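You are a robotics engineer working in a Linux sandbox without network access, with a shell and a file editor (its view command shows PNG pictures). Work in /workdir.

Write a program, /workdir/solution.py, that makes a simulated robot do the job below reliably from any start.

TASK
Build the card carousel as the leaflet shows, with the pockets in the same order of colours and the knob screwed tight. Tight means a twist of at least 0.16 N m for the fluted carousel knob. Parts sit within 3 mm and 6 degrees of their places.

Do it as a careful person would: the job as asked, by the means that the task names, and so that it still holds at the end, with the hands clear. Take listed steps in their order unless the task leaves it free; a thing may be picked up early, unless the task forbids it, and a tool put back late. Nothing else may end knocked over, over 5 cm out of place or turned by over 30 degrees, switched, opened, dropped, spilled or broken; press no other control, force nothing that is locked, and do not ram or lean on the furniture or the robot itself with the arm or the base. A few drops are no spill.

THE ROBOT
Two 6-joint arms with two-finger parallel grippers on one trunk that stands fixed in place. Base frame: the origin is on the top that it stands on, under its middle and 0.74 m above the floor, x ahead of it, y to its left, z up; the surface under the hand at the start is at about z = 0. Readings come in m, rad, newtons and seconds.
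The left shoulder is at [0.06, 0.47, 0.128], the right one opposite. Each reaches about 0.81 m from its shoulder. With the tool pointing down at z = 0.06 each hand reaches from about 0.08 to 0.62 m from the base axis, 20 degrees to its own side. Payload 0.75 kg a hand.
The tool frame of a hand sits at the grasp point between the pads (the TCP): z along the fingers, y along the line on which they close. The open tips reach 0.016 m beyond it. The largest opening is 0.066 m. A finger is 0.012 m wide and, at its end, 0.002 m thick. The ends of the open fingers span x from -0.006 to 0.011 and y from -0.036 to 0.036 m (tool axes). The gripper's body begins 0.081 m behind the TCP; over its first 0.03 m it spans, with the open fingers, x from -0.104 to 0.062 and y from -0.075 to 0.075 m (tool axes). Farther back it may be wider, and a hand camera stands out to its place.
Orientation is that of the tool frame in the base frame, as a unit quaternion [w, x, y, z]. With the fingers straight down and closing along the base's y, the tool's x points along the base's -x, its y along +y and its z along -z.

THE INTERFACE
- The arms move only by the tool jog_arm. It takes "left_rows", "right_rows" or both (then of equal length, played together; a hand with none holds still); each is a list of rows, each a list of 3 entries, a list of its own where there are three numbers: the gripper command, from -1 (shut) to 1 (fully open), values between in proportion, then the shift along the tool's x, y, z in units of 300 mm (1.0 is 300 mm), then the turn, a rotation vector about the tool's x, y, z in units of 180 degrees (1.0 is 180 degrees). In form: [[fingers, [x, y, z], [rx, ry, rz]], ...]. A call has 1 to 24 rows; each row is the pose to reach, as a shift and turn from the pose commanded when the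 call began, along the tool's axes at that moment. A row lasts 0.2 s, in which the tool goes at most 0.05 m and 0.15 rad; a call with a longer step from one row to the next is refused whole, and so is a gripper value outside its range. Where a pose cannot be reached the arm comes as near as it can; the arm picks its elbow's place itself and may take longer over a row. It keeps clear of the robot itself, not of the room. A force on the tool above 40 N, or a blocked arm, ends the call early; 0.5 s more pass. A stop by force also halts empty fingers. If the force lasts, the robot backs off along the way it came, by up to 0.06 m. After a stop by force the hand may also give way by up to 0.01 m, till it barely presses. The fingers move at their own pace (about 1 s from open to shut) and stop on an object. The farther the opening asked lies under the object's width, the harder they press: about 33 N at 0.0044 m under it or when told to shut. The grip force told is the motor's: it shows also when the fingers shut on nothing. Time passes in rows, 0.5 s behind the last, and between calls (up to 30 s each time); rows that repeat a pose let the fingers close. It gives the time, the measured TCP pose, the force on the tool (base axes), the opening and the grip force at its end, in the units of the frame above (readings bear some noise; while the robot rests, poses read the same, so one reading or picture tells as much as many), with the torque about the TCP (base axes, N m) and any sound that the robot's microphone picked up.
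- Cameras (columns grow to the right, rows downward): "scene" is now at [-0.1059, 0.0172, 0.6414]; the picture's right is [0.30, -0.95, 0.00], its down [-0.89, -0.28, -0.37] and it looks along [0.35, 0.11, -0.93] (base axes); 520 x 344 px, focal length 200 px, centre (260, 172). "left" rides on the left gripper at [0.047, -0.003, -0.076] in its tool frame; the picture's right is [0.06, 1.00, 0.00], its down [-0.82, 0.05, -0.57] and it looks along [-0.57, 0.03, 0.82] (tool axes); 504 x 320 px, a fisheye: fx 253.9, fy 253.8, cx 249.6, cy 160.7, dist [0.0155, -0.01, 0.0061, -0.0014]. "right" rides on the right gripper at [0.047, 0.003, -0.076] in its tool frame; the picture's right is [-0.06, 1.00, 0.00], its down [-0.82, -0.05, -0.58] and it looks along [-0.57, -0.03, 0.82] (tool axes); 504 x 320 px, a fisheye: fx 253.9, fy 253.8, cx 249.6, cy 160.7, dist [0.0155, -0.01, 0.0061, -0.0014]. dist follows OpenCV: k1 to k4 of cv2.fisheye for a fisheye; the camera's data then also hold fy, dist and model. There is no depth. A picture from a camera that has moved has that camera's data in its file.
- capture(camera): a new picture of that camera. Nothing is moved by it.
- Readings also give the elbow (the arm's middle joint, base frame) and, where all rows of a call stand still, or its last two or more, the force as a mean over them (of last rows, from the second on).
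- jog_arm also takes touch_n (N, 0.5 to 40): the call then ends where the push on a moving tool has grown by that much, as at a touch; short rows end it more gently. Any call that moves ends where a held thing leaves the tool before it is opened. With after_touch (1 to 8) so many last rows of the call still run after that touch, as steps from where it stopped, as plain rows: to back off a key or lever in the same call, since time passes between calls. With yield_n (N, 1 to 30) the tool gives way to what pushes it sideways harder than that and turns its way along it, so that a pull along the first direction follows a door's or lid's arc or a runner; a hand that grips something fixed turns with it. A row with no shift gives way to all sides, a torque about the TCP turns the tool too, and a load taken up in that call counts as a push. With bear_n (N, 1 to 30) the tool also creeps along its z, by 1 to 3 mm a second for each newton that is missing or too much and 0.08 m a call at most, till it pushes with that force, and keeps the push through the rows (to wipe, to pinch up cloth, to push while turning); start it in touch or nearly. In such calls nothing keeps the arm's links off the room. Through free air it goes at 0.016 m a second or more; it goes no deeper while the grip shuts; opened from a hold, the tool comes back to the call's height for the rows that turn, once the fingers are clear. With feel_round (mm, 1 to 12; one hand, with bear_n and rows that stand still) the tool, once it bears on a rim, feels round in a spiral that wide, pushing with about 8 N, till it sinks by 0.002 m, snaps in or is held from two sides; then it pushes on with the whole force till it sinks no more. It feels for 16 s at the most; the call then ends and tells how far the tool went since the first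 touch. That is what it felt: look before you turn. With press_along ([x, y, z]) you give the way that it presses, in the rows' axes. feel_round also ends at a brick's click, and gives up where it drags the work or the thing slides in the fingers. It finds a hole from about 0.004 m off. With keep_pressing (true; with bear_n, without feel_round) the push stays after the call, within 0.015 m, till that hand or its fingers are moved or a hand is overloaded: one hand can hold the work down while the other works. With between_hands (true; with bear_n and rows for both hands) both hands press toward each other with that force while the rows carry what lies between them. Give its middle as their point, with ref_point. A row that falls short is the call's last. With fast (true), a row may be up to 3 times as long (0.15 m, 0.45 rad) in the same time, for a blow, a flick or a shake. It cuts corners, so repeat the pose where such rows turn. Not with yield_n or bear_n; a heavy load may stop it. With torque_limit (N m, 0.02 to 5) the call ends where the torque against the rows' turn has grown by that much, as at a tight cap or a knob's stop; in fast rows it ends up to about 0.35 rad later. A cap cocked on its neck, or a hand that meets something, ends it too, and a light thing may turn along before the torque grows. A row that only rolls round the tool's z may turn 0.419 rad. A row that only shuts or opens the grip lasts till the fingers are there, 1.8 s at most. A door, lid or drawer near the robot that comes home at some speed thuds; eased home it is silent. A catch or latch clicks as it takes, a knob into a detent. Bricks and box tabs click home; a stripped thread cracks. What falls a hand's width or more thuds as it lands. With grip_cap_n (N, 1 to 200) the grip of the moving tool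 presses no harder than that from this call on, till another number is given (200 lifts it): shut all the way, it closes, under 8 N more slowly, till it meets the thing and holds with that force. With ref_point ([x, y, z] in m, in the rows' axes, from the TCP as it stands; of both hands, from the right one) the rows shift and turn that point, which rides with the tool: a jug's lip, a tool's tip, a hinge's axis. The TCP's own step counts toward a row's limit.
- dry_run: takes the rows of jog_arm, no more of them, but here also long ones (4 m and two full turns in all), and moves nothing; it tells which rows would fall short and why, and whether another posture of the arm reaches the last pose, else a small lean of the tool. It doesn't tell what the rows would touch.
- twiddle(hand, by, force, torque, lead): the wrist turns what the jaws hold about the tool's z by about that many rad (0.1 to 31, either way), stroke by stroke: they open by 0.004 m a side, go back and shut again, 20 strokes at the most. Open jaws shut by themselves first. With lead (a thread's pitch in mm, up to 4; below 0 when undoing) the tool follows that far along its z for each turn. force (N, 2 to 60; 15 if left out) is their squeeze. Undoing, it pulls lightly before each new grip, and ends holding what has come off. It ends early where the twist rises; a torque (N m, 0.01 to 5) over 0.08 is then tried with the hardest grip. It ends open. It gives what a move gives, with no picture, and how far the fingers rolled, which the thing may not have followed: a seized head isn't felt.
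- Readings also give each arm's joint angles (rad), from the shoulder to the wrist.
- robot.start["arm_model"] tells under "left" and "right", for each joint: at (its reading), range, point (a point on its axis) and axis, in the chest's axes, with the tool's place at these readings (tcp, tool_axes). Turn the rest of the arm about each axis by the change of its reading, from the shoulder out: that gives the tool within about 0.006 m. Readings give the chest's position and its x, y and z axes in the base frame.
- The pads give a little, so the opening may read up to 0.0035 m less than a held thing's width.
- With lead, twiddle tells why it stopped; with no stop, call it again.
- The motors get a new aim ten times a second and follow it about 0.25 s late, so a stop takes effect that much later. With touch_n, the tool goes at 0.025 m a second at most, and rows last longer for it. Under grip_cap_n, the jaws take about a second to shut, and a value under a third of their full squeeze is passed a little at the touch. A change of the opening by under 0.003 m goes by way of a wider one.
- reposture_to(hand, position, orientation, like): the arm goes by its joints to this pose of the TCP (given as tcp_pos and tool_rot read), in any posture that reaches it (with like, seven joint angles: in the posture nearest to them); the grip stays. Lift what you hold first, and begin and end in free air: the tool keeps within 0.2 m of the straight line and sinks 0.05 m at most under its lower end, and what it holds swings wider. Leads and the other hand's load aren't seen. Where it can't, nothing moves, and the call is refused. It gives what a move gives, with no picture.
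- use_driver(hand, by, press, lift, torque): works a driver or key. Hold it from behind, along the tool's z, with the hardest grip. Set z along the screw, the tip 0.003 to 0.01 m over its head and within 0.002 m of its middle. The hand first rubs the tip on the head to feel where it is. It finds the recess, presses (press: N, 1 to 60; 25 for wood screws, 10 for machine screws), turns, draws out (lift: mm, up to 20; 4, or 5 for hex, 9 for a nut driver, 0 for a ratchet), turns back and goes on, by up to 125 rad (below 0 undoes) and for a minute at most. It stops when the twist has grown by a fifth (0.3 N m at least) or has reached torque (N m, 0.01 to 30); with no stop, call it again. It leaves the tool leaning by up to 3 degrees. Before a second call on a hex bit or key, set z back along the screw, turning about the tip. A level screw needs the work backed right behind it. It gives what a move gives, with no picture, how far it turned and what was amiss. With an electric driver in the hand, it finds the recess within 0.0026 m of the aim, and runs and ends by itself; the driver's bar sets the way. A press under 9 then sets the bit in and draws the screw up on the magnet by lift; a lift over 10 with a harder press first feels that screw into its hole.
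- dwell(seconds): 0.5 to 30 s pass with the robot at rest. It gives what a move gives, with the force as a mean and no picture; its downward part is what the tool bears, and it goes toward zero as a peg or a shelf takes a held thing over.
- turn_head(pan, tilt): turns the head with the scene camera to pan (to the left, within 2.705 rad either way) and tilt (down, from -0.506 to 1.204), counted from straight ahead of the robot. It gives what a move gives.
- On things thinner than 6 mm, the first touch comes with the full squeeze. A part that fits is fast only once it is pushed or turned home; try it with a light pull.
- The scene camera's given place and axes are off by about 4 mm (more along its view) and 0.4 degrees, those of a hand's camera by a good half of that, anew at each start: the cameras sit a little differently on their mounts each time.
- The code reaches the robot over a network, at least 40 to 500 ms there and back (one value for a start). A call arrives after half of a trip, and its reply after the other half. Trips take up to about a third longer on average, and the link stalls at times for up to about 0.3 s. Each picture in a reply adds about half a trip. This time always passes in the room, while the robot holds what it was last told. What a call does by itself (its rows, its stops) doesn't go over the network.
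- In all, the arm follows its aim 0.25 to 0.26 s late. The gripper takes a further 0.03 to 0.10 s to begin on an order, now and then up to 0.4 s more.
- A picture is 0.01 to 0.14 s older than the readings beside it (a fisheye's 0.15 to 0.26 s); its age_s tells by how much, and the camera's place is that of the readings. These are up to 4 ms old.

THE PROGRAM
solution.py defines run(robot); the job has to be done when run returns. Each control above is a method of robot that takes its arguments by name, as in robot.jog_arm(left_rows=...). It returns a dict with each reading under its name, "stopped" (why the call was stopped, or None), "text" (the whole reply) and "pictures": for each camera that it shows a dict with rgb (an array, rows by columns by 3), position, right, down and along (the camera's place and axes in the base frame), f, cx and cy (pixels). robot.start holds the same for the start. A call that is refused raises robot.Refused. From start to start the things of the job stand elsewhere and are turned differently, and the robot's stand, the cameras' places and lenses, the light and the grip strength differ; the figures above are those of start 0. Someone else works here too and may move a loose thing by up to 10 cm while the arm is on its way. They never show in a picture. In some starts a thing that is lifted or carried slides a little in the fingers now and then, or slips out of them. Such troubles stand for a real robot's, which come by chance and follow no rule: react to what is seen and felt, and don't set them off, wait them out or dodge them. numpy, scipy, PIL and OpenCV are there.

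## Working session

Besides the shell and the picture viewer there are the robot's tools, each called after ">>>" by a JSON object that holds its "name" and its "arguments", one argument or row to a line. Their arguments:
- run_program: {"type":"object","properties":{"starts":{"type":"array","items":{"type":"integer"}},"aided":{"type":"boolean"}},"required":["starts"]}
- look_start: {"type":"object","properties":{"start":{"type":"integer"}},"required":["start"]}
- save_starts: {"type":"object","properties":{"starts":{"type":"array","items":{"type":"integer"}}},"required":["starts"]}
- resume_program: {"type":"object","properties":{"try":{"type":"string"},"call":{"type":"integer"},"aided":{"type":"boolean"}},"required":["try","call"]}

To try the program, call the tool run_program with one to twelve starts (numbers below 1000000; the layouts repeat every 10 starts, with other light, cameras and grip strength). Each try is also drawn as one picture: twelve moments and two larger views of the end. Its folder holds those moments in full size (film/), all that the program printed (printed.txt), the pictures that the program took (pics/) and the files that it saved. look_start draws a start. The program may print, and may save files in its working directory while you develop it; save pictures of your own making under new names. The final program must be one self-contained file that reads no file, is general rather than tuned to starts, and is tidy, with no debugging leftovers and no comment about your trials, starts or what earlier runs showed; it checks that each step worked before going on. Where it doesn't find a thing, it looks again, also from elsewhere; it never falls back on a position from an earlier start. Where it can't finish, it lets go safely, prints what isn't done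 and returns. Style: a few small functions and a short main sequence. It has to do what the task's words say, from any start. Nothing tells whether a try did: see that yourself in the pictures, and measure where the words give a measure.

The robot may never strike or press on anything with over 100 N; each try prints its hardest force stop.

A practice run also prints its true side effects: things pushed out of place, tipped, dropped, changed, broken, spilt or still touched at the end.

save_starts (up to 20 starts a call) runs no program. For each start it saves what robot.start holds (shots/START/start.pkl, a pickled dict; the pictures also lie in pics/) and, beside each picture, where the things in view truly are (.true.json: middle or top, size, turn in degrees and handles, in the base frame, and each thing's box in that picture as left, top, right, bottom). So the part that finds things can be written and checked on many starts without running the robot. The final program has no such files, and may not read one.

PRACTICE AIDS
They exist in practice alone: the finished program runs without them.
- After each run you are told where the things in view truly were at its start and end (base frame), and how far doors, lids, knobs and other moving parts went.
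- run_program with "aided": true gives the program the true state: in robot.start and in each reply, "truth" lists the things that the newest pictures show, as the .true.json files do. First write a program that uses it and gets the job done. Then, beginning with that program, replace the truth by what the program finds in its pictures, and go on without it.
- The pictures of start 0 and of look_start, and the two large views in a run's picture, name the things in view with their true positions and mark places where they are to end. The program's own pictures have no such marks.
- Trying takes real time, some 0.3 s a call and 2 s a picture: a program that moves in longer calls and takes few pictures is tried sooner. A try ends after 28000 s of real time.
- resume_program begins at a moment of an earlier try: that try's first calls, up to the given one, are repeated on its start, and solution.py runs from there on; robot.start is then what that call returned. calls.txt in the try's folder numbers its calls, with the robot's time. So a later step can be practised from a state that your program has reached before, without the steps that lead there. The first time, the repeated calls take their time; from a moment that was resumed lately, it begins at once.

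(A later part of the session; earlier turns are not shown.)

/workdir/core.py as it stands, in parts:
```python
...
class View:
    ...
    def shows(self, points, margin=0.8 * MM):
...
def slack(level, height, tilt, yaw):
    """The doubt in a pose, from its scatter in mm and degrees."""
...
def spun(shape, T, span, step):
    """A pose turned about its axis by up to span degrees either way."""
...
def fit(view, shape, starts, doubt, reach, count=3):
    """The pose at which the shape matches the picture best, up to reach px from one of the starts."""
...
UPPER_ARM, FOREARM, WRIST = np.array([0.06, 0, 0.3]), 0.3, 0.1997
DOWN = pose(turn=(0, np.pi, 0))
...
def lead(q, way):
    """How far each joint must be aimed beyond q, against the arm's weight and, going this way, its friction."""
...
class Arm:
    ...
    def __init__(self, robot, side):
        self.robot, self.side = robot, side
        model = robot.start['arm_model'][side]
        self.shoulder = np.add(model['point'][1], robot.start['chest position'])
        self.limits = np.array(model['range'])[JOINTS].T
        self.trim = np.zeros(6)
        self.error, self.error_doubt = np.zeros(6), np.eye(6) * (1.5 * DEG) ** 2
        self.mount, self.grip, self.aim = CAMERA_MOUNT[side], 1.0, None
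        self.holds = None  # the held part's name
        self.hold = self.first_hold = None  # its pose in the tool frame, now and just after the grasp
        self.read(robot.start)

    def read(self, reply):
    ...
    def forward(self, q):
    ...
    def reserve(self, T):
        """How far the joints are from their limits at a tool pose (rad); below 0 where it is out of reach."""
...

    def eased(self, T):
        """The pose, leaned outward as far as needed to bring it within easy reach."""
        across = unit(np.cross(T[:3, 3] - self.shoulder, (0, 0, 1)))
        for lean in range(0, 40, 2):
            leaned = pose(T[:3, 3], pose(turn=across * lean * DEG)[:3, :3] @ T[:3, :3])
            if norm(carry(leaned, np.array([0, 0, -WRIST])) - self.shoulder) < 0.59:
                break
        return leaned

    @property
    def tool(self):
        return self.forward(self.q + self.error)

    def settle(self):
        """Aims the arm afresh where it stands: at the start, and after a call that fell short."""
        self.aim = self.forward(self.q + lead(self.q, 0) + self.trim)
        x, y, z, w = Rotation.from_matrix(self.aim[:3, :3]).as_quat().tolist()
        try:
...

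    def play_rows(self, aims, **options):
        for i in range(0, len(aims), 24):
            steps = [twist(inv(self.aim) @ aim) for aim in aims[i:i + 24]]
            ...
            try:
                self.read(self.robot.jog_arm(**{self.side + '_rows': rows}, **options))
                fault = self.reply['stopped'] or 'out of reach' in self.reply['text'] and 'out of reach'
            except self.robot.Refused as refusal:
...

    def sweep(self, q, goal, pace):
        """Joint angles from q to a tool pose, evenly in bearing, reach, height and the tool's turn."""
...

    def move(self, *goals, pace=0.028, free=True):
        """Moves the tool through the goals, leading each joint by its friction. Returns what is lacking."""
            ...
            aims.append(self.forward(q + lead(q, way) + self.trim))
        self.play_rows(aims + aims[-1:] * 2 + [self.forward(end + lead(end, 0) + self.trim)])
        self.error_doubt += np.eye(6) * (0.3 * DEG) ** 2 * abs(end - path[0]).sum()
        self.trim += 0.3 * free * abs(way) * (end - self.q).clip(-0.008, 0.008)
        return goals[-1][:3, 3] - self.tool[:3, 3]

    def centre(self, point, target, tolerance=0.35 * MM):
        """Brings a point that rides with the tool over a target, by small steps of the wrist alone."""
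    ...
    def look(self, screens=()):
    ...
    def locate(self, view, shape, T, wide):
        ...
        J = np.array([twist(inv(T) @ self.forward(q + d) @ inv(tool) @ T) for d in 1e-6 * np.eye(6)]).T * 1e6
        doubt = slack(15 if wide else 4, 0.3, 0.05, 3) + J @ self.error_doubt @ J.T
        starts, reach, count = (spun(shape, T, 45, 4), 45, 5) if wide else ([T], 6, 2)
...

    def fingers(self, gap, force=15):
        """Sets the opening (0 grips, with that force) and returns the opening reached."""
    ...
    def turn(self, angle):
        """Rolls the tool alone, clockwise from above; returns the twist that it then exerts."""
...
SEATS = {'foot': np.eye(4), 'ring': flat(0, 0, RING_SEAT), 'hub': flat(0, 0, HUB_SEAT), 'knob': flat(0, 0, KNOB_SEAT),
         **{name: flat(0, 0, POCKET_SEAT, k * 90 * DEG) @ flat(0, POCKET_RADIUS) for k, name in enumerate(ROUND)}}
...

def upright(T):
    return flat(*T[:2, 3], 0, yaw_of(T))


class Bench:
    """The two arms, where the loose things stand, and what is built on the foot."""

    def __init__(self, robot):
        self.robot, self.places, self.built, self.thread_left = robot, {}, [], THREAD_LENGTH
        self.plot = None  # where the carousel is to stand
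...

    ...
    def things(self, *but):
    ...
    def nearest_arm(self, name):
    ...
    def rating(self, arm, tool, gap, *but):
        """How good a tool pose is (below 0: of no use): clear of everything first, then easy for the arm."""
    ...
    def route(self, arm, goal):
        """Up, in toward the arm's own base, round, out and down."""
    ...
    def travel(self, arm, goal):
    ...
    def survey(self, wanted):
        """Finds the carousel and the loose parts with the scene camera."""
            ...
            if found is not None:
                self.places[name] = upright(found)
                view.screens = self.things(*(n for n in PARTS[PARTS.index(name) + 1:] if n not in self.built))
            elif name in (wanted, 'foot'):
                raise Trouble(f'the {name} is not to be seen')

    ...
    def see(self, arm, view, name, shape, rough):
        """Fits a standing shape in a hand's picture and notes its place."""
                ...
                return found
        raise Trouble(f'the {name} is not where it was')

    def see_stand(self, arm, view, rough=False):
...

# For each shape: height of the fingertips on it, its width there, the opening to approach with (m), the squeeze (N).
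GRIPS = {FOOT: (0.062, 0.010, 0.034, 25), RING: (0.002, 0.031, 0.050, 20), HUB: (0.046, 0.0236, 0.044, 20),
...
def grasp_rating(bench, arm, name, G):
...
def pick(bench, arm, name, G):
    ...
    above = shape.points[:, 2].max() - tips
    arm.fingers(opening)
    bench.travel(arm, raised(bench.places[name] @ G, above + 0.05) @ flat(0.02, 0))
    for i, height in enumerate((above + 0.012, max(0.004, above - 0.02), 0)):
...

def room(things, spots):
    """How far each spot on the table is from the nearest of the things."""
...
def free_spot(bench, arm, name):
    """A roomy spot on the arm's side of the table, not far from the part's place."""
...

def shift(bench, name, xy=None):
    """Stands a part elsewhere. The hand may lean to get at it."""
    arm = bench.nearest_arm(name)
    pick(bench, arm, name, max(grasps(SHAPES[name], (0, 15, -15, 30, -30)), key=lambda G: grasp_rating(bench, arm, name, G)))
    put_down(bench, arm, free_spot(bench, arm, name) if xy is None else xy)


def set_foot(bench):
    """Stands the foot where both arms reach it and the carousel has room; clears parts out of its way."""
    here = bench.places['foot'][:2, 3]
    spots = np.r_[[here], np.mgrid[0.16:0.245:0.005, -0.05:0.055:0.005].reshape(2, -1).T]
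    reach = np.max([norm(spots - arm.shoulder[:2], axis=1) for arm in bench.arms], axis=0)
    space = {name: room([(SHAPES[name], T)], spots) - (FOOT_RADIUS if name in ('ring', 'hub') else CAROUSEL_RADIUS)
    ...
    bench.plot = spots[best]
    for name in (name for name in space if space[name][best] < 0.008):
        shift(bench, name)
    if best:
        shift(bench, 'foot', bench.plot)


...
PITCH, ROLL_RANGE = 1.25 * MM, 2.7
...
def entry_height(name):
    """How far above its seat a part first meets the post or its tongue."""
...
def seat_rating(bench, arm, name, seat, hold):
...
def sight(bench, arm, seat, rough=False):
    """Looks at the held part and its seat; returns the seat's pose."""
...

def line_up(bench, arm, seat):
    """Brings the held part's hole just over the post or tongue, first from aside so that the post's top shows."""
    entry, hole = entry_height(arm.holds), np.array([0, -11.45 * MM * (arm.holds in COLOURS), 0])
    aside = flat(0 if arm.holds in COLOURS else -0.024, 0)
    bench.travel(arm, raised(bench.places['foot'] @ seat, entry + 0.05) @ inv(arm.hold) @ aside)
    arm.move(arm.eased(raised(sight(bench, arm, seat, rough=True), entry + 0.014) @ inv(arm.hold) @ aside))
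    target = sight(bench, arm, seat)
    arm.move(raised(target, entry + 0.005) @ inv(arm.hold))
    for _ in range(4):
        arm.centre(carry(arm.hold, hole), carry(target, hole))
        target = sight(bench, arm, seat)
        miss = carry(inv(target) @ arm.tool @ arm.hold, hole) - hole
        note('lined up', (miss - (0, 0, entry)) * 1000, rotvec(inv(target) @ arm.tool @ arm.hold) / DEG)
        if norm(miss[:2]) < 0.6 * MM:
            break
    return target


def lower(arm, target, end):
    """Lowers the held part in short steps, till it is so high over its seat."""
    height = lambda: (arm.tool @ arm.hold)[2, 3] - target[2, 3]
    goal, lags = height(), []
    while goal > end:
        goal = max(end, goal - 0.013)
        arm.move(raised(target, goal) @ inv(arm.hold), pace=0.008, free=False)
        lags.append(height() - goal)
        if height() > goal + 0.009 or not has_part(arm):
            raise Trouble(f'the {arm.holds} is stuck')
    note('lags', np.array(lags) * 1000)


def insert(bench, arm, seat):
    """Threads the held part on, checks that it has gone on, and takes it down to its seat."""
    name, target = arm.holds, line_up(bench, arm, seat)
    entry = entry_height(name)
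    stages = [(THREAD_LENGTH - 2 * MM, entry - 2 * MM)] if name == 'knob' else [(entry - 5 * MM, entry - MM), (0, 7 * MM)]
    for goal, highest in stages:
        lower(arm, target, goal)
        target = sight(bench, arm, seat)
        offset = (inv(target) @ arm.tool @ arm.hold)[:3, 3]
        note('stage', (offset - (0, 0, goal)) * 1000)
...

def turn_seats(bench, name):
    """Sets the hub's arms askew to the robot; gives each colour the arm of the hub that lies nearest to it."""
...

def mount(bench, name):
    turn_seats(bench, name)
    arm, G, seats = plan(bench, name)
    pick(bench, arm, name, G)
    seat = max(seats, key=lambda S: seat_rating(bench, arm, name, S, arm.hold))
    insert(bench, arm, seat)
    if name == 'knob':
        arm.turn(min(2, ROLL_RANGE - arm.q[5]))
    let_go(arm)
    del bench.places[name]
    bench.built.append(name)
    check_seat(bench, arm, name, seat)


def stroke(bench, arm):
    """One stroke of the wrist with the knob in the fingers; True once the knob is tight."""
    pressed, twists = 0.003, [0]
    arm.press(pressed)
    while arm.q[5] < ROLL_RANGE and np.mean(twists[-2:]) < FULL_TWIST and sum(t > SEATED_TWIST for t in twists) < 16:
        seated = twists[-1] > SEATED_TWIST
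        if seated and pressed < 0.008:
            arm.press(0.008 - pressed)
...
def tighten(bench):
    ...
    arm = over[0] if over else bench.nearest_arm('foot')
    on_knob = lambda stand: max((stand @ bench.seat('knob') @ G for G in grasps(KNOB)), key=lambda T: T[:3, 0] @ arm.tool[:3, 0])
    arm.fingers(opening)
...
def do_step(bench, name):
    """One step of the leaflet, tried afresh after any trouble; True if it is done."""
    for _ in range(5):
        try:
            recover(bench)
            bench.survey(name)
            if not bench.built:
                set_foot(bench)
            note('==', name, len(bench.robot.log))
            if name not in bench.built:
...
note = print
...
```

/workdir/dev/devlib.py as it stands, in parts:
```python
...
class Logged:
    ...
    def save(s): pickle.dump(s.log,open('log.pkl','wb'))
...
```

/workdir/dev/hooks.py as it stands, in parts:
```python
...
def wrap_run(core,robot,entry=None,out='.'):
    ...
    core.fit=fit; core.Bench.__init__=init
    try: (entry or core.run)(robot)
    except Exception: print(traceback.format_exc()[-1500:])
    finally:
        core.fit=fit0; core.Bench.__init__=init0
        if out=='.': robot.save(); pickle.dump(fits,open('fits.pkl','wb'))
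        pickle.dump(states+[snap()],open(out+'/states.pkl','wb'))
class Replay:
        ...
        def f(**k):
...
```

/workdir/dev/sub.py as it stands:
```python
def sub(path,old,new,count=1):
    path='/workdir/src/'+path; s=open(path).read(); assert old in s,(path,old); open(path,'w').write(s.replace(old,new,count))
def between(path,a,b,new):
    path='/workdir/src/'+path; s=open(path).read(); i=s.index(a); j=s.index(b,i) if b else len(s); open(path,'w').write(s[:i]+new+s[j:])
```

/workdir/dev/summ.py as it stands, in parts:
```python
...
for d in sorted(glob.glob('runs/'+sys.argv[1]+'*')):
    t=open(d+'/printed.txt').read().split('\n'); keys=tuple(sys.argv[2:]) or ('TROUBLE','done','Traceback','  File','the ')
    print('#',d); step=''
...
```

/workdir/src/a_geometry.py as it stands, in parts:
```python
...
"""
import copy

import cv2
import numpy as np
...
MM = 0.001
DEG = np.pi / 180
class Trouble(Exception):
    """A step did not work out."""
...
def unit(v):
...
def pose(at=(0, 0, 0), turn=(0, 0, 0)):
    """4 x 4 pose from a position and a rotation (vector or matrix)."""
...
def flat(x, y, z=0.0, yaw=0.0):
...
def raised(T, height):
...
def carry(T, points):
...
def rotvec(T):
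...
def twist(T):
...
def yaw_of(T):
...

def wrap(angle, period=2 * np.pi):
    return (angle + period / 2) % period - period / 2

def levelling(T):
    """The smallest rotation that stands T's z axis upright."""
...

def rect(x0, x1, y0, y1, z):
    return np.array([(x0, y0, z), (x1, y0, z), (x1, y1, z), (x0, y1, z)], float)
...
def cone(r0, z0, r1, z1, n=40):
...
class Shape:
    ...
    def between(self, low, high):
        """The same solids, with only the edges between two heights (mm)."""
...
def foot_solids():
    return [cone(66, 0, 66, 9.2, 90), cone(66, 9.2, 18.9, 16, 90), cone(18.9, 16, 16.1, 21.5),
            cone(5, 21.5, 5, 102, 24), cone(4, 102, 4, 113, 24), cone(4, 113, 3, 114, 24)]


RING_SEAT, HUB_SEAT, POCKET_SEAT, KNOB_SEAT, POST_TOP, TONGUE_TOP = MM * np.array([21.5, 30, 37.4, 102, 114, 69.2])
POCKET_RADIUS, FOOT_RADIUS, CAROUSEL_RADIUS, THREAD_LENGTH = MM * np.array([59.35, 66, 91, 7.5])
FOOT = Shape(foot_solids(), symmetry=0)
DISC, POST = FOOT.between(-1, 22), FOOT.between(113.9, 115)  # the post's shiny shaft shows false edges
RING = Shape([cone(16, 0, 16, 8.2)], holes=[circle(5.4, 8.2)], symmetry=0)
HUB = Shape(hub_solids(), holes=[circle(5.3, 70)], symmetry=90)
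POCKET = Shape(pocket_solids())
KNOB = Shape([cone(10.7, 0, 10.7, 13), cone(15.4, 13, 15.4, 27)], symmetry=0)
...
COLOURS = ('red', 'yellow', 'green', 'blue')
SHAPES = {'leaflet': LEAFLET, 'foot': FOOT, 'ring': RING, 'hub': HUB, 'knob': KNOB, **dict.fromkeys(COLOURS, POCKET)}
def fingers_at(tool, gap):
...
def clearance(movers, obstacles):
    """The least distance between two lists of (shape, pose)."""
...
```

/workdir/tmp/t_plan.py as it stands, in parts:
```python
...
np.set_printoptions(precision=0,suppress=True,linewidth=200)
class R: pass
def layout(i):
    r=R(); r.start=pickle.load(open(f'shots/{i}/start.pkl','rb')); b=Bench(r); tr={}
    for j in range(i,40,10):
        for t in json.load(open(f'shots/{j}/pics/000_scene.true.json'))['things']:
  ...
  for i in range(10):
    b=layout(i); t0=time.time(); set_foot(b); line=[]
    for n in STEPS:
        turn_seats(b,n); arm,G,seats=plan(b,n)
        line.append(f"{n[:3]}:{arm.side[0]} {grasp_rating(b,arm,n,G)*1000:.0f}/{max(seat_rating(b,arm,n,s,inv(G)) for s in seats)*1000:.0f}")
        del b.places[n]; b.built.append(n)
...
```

View /workdir/tmp/m.png

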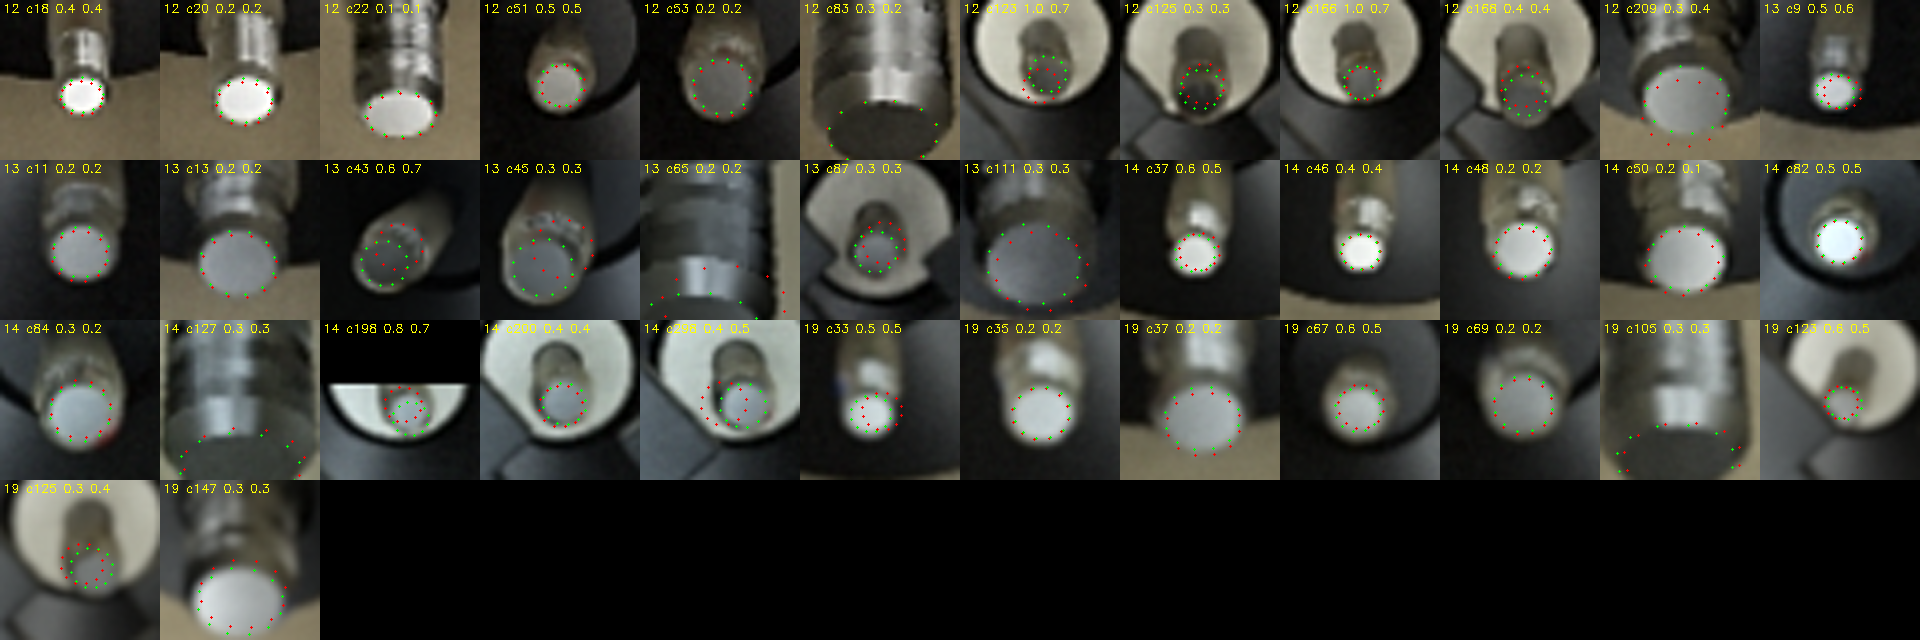

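```bash
cd /workdir; PYTHONPATH=dev python - <<'E'
from sub import *
g='a_geometry.py'
sub(g,"import copy\n","import copy\nfrom collections import namedtuple\n")
sub(g,"""cone(18.9, 16, 16.1, 21.5),
            cone(5, 21.5, 5, 102, 24), cone(4, 102, 4, 113, 24)""","""cone(18.9, 16, 16.1, 21.8),
            cone(5, 21.8, 5, 102, 24), cone(4, 101, 4, 113, 24)""")
sub(g,"[21.5, 30, 37.4, 102, 114, 69.2]","[22.2, 31, 38.5, 102, 114, 70.2]")
sub(g,"FOOT.between(113.9, 115)  # the post's shiny shaft shows false edges\n","FOOT.between(101.9, 115)  # the post's shiny shaft shows false edges\nPOST.sharp = POST.points[:, 2] > 113.9 * MM\n")
sub(g,"FOOT.between(-1, 22)","FOOT.between(-1, 22.5)")
c='c_arm.py'
between(c,"    def eased(","    @property",'''    def eased(self, T, pivot=None):
        """The pose, leaned outward (about the pivot, else on the spot) as far as needed to be within easy reach."""
        across, pivot = unit(np.cross(T[:3, 3] - self.shoulder, (0, 0, 1))), T[:3, 3] if pivot is None else pivot
        for lean in range(40):
            leaned = pose(pivot, across * lean * DEG) @ pose(-pivot) @ T
            if norm(carry(leaned, np.array([0, 0, -WRIST])) - self.shoulder) < 0.59:
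                break
        return leaned

''')
between(c,"    def play_rows(","            try:",'''    def rows(self, aims):
        steps = [twist(inv(self.aim) @ aim) for aim in aims]
        return {self.side + '_rows': [[self.grip, (s[:3] / 0.3).tolist(), (s[3:] / np.pi).tolist()] for s in steps]}

    def play_rows(self, aims, **options):
        for i in range(0, len(aims), 24):
''')
sub(c,"self.robot.jog_arm(**{self.side + '_rows': rows}, **options)","self.robot.jog_arm(**self.rows(aims[i:i + 24]), **options)")
between(c,"    def move(","        self.play_rows(aims + aims",'''    def path(self, goals, pace):
        """The joint readings along a way through the goals."""
        path = [self.q + self.error]
        for goal in goals:
            path += self.sweep(path[-1], goal, pace)
        return np.array(path) - self.error

    def allows(self, *goals):
        """Would the robot, which keeps well clear of its own body, go through these poses?"""
        try:
            aims = [self.forward(q) for q in self.path(goals, 0.3)[1:]]
            return 'fall short' not in self.robot.dry_run(**self.rows(aims[-24:]))['text']
        except (Trouble, self.robot.Refused):
            return False

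    def move(self, *goals, pace=0.028, free=True, wiggle=0.0):
        """Moves the tool through the goals, leading each joint by its friction; the wrist may circle as it goes."""
        path = self.path(goals, pace)
        way, aims, end = np.zeros(6), [], path[-1]
        for i, (last, q) in enumerate(zip(path, path[1:])):
            way = np.where(abs(q - last) > 0.0003, np.sign(q - last), way) * (abs(path - self.q).max(0) > 0.001)
            circling = wiggle * np.array([0, 0, 0, np.sin(0.8 * i) / max(0.5, np.sin(q[4])), np.cos(0.8 * i), 0])
            aims.append(self.forward(q + lead(q, way) + self.trim + circling))
''')
sub(c,"        return goals[-1][:3, 3] - self.tool[:3, 3]\n","")
sub(c,"doubt = slack(15 if wide else 4, 0.3, 0.05, 3) + J","doubt = slack(15 if wide else 4, *((0.3, 0.05) if on_table(T) else (4, 4)), 3) + J")
sub(c,"""        self.holds = None  # the held part's name
        self.hold = self.first_hold = None  # its pose in the tool frame, now and just after the grasp
""","""        self.holds = self.grasp = None  # the held part's name, and the grasp used on it
        self.hold = self.sure_hold = None  # its pose in the tool frame: as last seen, and as last seen clearly
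""")
sub(g,"def wrap(","def upright(T):\n    return flat(*T[:2, 3], 0, yaw_of(T))\n\n\ndef on_table(T):\n    return np.allclose(T, upright(T))\n\n\ndef wrap(")
between(g,"def levelling(","def rect(","")
b='d_bench.py'
between(b,"def upright(","class Bench","")
sub(b,"                self.places[name] = upright(found)\n                return found","                self.places[name] = upright(found) if on_table(T) else found\n                return found")
sub(b,"        raise Trouble(f'the {name} is not where it was')","        self.places[name] = upright(T)\n        raise Trouble(f'the {name} is not where it was')")
sub(b,"elif name in (wanted, 'foot'):","elif name in (wanted, 'foot') and on_table(self.places.get(name, np.eye(4))):")
j='e_job.py'
between(j,"# For each shape: height","def room(",'''Grasp = namedtuple('Grasp', 'pose width opening squeeze')
# For each shape: height of the fingertips on it, its width there, the opening to approach with (m), the squeeze (N).
GRIPS = {FOOT: (0.062, 0.010, 0.034, 30), RING: (0.002, 0.031, 0.050, 20), HUB: (0.046, 0.0236, 0.044, 30),
         POCKET: (0.010, 0.0339, 0.050, 20), KNOB: (0.010, 0.0308, 0.046, 25)}
GRIP_YAWS = {HUB: range(45, 360, 90), POCKET: (0, 180)}
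TIPS = flat(3.6 * MM, 0, 16.4 * MM)  # the middle of the fingers' ends, in the tool frame


def grasps(shape, leans=(0,)):
    """Grasps from above. The pads' middle lies beside the roll axis; the knob has to lie on that axis."""
    return [Grasp(flat(0, 0, GRIPS[shape][0], yaw * DEG) @ DOWN @ pose(turn=(0, lean * DEG, 0)) @ inv(TIPS)
                  @ flat(TIPS[0, 3] * (shape is KNOB), 0), *GRIPS[shape][1:])
            for lean in leans for yaw in GRIP_YAWS.get(shape, range(0, 360, 15))]


def pinches():
    """Grasps on a pocket's end wall, for where the hand has no room across the pocket."""
    return [Grasp(pose(MM * np.array([x, y, z]), (lean * DEG, 0, 0)) @ flat(0, 0, 0, yaw * DEG) @ DOWN @ inv(TIPS), 0.0021, 0.02, 25)
            for y, z, lean in ((7.5, 26, 0), (7.5, 26, -10), (11.5, 28.5, 10)) for x in (-47, 47) for yaw in (90, -90)]


def usable(bench, arm, name, options):
    """Those of the grasps that keep clear of everything and that the robot allows, best first."""
    ratings = [bench.rating(arm, bench.places[name] @ G.pose, G.opening, name) for G in options]
    for i in sorted(np.flatnonzero(np.array(ratings) > 0), key=lambda i: -ratings[i]):
        tool = bench.places[name] @ options[i].pose
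        near = [flat(x * MM, y * MM) @ tool for x, y in ((7, 0), (0, 7), (-7, 0), (0, -7))]
        if arm.reserve(arm.eased(raised(tool, 0.2))) > 0 and arm.allows(*bench.route(arm, tool), *near):
            yield options[i]


def has_part(arm):
    return arm.holds and max(0.5 * MM, arm.grasp.width - 5 * MM) < arm.gap < arm.grasp.width + 3 * MM


def check_hold(arm, view):
    """Finds how the held part lies in the fingers; it may have slid, turned, or swung about the pads."""
    shape = SHAPES[arm.holds]
    if not has_part(arm):
        raise Trouble(f'the {arm.holds} has slipped out')
    turns = [(0, 0)] + [(4, 0), (-4, 0)] * (shape is POCKET) + [(0, 4), (0, -4)] * (shape is HUB)
    starts = [arm.tool @ pose((0, 0, slide * MM), (0, swing * DEG, 0)) @ arm.sure_hold @ flat(0, 0, 0, yaw * DEG)
              for slide in np.arange(-15, 22, 1.5) for swing, yaw in turns]
    doubt = slack(0.7, 1, 1.5, 2)
    found, share, _ = max(fit(view, shape, starts, doubt, 1), fit(view, shape, [arm.tool @ arm.hold], doubt, 4, 2),
                          key=lambda f: f[1])
    note('  hold', round(share, 2), twist(inv(arm.grasp.pose @ inv(arm.tool) @ found)) * [1e3, 1e3, 1e3, 57, 57, 57])
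    if share < (0.5 if shape is RING else 0.33):
        raise Trouble(f'the {arm.holds} has turned in the fingers')
    arm.hold = inv(arm.tool) @ found
    if shape.symmetry and share > 0.55:
        arm.sure_hold = arm.hold
    view.screens += [(shape, found)]
    return view


def pick(bench, arm, name, grasp):
    """Comes down on a part in stages, looking at each, then grips and lifts it."""
    shape, G, place = SHAPES[name], grasp.pose, bench.places[name]
    above = shape.points[:, 2].max() - (G @ TIPS)[2, 3]
    arm.fingers(grasp.opening)
    bench.travel(arm, arm.eased(raised(place @ G, above + 0.05) @ flat(0.02, 0), place[:3, 3]))
    for i, height in enumerate((above + 0.012, max(0.004, above - 0.02), 0)):
        seen = bench.see(arm, arm.look(bench.things(name)), name, shape, i == 0)
        arm.move(arm.eased(raised(seen @ G, height)))
    arm.move(seen @ G)
    arm.centre(np.zeros(3), (seen @ G)[:3, 3], 0.7 * MM)
    arm.holds, arm.grasp = name, grasp
    arm.hold = arm.sure_hold = inv(arm.tool) @ seen
    arm.fingers(0, grasp.squeeze)
    note('gap', arm.gap, twist(G @ arm.hold) * 1000)
    if not has_part(arm):
        raise Trouble(f'the grip on the {name} failed')
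    arm.move(arm.eased(raised(arm.tool, 0.03)))


def let_go(arm):
    arm.holds = None
    arm.fingers(max(arm.gap, arm.grasp.width) + 0.012)
    arm.move(arm.eased(raised(arm.tool, 0.03)))


def put_down(bench, arm, xy):
    """Stands the held part on the table, turned as suits the hand best."""
    name, now = arm.holds, arm.tool @ arm.hold
    spots = [flat(*xy, 0, yaw_of(now) + turn * DEG) for turn in ((0,) if name == 'foot' else (0, 45, -45, 90, -90))]
    spot = max(spots, key=lambda T: bench.rating(arm, T @ inv(arm.hold), arm.gap + 0.012, name))
    above = raised(spot, 0.03) @ inv(arm.hold)
    if room(bench.things(name), np.linspace(now[:2, 3], xy, 30)).min() > FOOT_RADIUS + 0.004:
        arm.move(above)
    else:
        bench.travel(arm, above)
    arm.move(raised(spot, 0.003) @ inv(arm.hold))
    arm.move(raised(spot, -0.002) @ inv(arm.hold), free=False)
    bench.places[name] = spot
    let_go(arm)


''')
between(j,"def shift(","def set_foot(",'''def shift(bench, name, xy=None):
    """Stands a part elsewhere. The hand may lean to get at it."""
    arm = bench.nearest_arm(name)
    for options in (grasps(SHAPES[name], (0, 15, -15, 30, -30)), pinches() * (name in COLOURS)):
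        for grasp in usable(bench, arm, name, options):
            pick(bench, arm, name, grasp)
            put_down(bench, arm, free_spot(bench, arm, name) if xy is None else xy)
            return bench.survey(name)
    raise Trouble(f'the {name} cannot be got at')


''')
sub(j,"""    for name in (name for name in space if space[name][best] < 0.008):
        shift(bench, name)
    if best:
        shift(bench, 'foot', bench.plot)
""","""    in_the_way = [name for name in space if space[name][best] < 0.008]
    if in_the_way:
        shift(bench, in_the_way[0])
    elif best:
        shift(bench, 'foot', bench.plot)
    return not (in_the_way or best)
""")
sub(j,'''clears parts out of its way."""''','''clears parts out of its way.

    It moves one thing at a time, and returns True when there is none left to move.
    """''')
between(j,"def line_up(","def turn_seats(",'''def line_up(bench, arm, seat):
    """Brings the held part's hole just over the post or tongue, first from aside so that the post's top shows."""
    entry, hole = entry_height(arm.holds), np.array([0, -11.45 * MM * (arm.holds in COLOURS), 0])
    aside = flat(0 if arm.holds in COLOURS else -0.022, 0)
    over = lambda T, height: arm.eased(raised(T, entry + height) @ inv(arm.hold) @ aside, T[:3, 3])
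    bench.travel(arm, over(bench.places['foot'] @ seat, 0.042))
    arm.move(over(sight(bench, arm, seat, rough=True), 0.014))
    target = sight(bench, arm, seat)
    arm.move(raised(target, entry + 0.005) @ inv(arm.hold))
    for _ in range(4):
        arm.centre(carry(arm.hold, hole), carry(target, hole))
        target = sight(bench, arm, seat)
        miss = carry(inv(target) @ arm.tool @ arm.hold, hole) - hole
        note('lined up', (miss - (0, 0, entry)) * 1000, rotvec(inv(target) @ arm.tool @ arm.hold) / DEG)
        if norm(miss[:2]) < 0.7 * MM:
            break
    return target


def lower(arm, target, end):
    """Lowers the held part in short steps, till it is so high over its seat or goes no farther."""
    height = lambda: (arm.tool @ arm.hold)[2, 3] - target[2, 3]
    goal, lags = height(), []
    while end + 1.5 * MM < height() < goal + 9 * MM and has_part(arm):
        goal = max(goal - 0.013, min(end, goal - 0.003))
        arm.move(raised(target, goal) @ inv(arm.hold), pace=0.008, free=False)
        lags.append(height() - goal)
    note('lags', np.array(lags) * 1000, round((height() - end) * 1000, 1))


def insert(bench, arm, seat):
    """Threads the held part on, checks that it has gone on, and takes it down to its seat."""
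    name, entry = arm.holds, entry_height(arm.holds)
    lower(arm, line_up(bench, arm, seat), entry - 6 * MM)
    target = sight(bench, arm, seat)
    offset = (inv(target) @ arm.tool @ arm.hold)[:3, 3]
    note('stage', (offset - (0, 0, entry)) * 1000)
    if offset[2] > entry - 2 * MM or norm(offset[:2]) > 3 * MM:
        raise Trouble(f'the {name} has not gone on')
    if name == 'knob':
        return arm.turn(min(2, ROLL_RANGE - arm.q[5]))
    if name == 'hub':  # its bore would catch on the shoulder under the thread
        arm.move(raised(target, entry - 0.022) @ inv(arm.hold), pace=0.0006, free=False, wiggle=0.012)
    lower(arm, target, 0)


def check_seat(bench, arm, name, seat):
    """Does the part sit in its place, now that the hand is off it? If not, it is a loose part again."""
    for _ in range(3):
        view = arm.look()
        place = bench.see_stand(arm, view) @ seat
        view.screens = fingers_at(arm.tool, arm.gap) + bench.things(name)
        starts = [raised(place, height) for height in np.arange(0, entry_height(name) + 0.003, 0.002)]
        found, share, _ = fit(view, SHAPES[name], starts, slack(1.5, 1.5, 2, 2), 2)
        note('left', round(share, 2), twist(inv(place) @ found) * 1000)
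        if share > 0.45 and norm((found - place)[:3, 3]) < 3.5 * MM:
            return
        arm.move(arm.eased(raised(arm.tool, 0.025)))
    bench.built.remove(name)
    bench.places[name] = found if share > 0.45 else upright(place)
    raise Trouble(f'the {name} does not sit in its place')


def plan(bench, name, seats):
    """An arm and a grasp that suit the part both where it stands and on its seat; None if there is none."""
    for arm in sorted(bench.arms, key=lambda arm: arm is not bench.nearest_arm(name)):
        for grasp in usable(bench, arm, name, grasps(SHAPES[name])):
            if any(seat_rating(bench, arm, name, seat, inv(grasp.pose)) > 0 for seat in seats):
                return arm, grasp


''')
between(j,"def mount(","def stroke(",'''def mount(bench, name):
    turn_seats(bench, name)
    seats = spun(SHAPES[name], SEATS[name], 0, 1) if name in COLOURS else [
        SEATS[name] @ flat(0, 0, 0, yaw * DEG) for yaw in range(0, 360, 90 if name == 'hub' else 15)]
    chosen = plan(bench, name, seats) or shift(bench, name) or plan(bench, name, seats)
    if not chosen:
        raise Trouble(f'no grasp suits the {name}')
    arm, grasp = chosen
    pick(bench, arm, name, grasp)
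    check_hold(arm, arm.look())
    arm.sure_hold = arm.hold
    seat = max(seats, key=lambda S: seat_rating(bench, arm, name, S, arm.hold))
    insert(bench, arm, seat)
    let_go(arm)
    del bench.places[name]
    bench.built.append(name)
    if name != 'knob':
        check_seat(bench, arm, name, seat)


''')
sub(j,"seats = spun(SHAPES[name], SEATS[name], 0, 1) if name in COLOURS else [\n        SEATS[name] @ flat(0, 0, 0, yaw * DEG) for yaw in range(0, 360, 90 if name == 'hub' else 15)]","seats = [SEATS[name] @ flat(0, 0, 0, yaw) for yaw in np.arange(0, 359 * DEG, SHAPES[name].symmetry or 15 * DEG)]")
sub(j,"(stand @ bench.seat('knob') @ G for G in grasps(KNOB))","(stand @ bench.seat('knob') @ G.pose for G in grasps(KNOB))")
sub(j,"    arm.fingers(opening)\n    if not over:","    arm.grasp = grasps(KNOB)[0]\n    arm.fingers(opening)\n    if not over:")
sub(j,"""            if not bench.built:
                set_foot(bench)
""","""            if not bench.built:
                any(set_foot(bench) for _ in range(4))
""")
sub(j,"for _ in range(5):\n        try:\n            recover","for _ in range(6):\n        try:\n            recover")
E
sh build.sh; python - <<'E'
s=open('/workdir/dev/hooks.py').read()
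if 'redirect' not in s:
    s=s.replace("    try: (entry or core.run)(robot)\n","    import io; buf=io.StringIO(); core.note=lambda *a: print(*a,file=buf); core.print=lambda *a:(print(*a),print(*a,file=buf))  # redirect\n    try: (entry or core.run)(robot)\n")
    s=s.replace("        if out=='.': robot.save()","        open(out+'/notes.txt','w').write(buf.getvalue())\n        if out=='.': robot.save()")
    open('/workdir/dev/hooks.py','w').write(s)
s=open('/workdir/dev/summ.py').read().replace("printed.txt').read()","notes.txt').read()"); open('/workdir/dev/summ.py','w').write(s)
s=open('/workdir/tmp/t_plan.py').read()
s=s.replace("class R: pass","class R:\n    Refused=KeyError\n    def dry_run(s,**k): return {'text':''}").replace("b=Bench(r); tr={}","b=Bench(r); tr={}\n    for a in b.arms: a.aim=a.tool")
s=s.replace("set_foot(b);","any(set_foot(b) for _ in range(4));").replace("arm,G,seats=plan(b,n)","seats=[SEATS[n]@flat(0,0,0,y) for y in np.arange(0,359*DEG,SHAPES[n].symmetry or 15*DEG)]; arm,G=plan(b,n,seats)")
s=s.replace("grasp_rating(b,arm,n,G)","b.rating(arm,b.places[n]@G.pose,G.opening,n)").replace("inv(G))","inv(G.pose))")
open('/workdir/tmp/t_plan.py','w').write(s)
E
python tmp/t_plan.py | grep -E "^[0-9]|Error|line" | cut -c1-150; python - <<'E'
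import sys; sys.path[:0]=['/workdir']
from core import *
print([round(1000*clearance([(POCKET,np.eye(4))],fingers_at(G.pose,0.02)),1) for G in pinches()])
E
grep -n "dry_run\|def __getattr__" -A6 dev/devlib.py | head -30
```

```text
0 rin:r 7/25 hub:l 24/25 gre:r 24/22 blu:l 4/22 yel:l 23/19 red:r 9/22 kno:r 25/25 0.7s
1 rin:l 10/25 hub:r 25/25 gre:l 24/24 blu:r 20/22 yel:r 25/20 red:l 20/21 kno:l 23/25 0.8s
2 rin:r 18/25 hub:l 24/25 gre:r 12/24 blu:l 12/22 yel:l 25/24 red:r 24/22 kno:r 25/25 0.7s
3 rin:r 25/25 hub:l 25/25 gre:r 4/24 blu:l 22/22 yel:l 24/19 red:r 12/22 kno:r 17/25 0.6s
4 rin:l 7/25 hub:l 25/25 gre:r 25/24 blu:l 24/21 yel:l 15/19 red:r 9/19 kno:r 25/25 0.8s
5 rin:r 13/25 hub:l 23/25 gre:r 9/22 blu:l 14/21 yel:l 25/19 red:r 24/19 kno:r 3/25 0.8s
6 rin:r 19/25 hub:l 25/25 gre:r 23/24 blu:l 24/22 yel:l 24/24 red:r 14/19 kno:r 25/25 0.8s
7 rin:r 25/25 hub:l 25/25 gre:r 25/24 blu:l 17/21 yel:l 25/19 red:r 16/19 kno:r 16/25 0.7s
8 rin:l 25/25 hub:r 25/25 gre:l 24/24 blu:r 25/21 yel:r 25/23 red:l 14/20 kno:l 24/25 0.7s
9 rin:r 25/25 hub:l 25/25 gre:r 25/22 blu:r 9/23 yel:l 24/19 red:r 24/22 kno:r 25/25 0.8s
[np.float64(1.7), np.float64(0.9), np.float64(1.7), np.float64(0.9), np.float64(0.9), np.float64(1.3), np.float64(0.9), np.float64(1.3), np.float64(1.4), np.float64(0.8), np.float64(1.4), np.float64(0.8)]
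13:    def __getattr__(s,n):
14-        def f(**k):
15-            s._b(); r=getattr(s._r,n)(**k); s.log.append((n,k,r)); return r
16-        return f
17-    def save(s): pickle.dump(s.log,open('log.pkl','wb'))
18-class Arm:
19-    def __init__(s,robot,side):
```

```bash
cd /workdir; ls; cat build.sh; wc -l src/*.py core.py; cat solution.py | head -40
```

```text
__pycache__
build.sh
core.py
dev
pics
runs
shots
solution.py
src
start0
tmp
cd /workdir; cat src/[a-z]_*.py > core.py
   208 src/a_geometry.py
   230 src/b_vision.py
   191 src/c_arm.py
   104 src/d_bench.py
   363 src/e_job.py
  1096 core.py
  2192 total
import sys; sys.path[:0]=['/workdir/dev','/workdir']
import core,hooks
def run(robot): hooks.wrap_run(core,robot)
```

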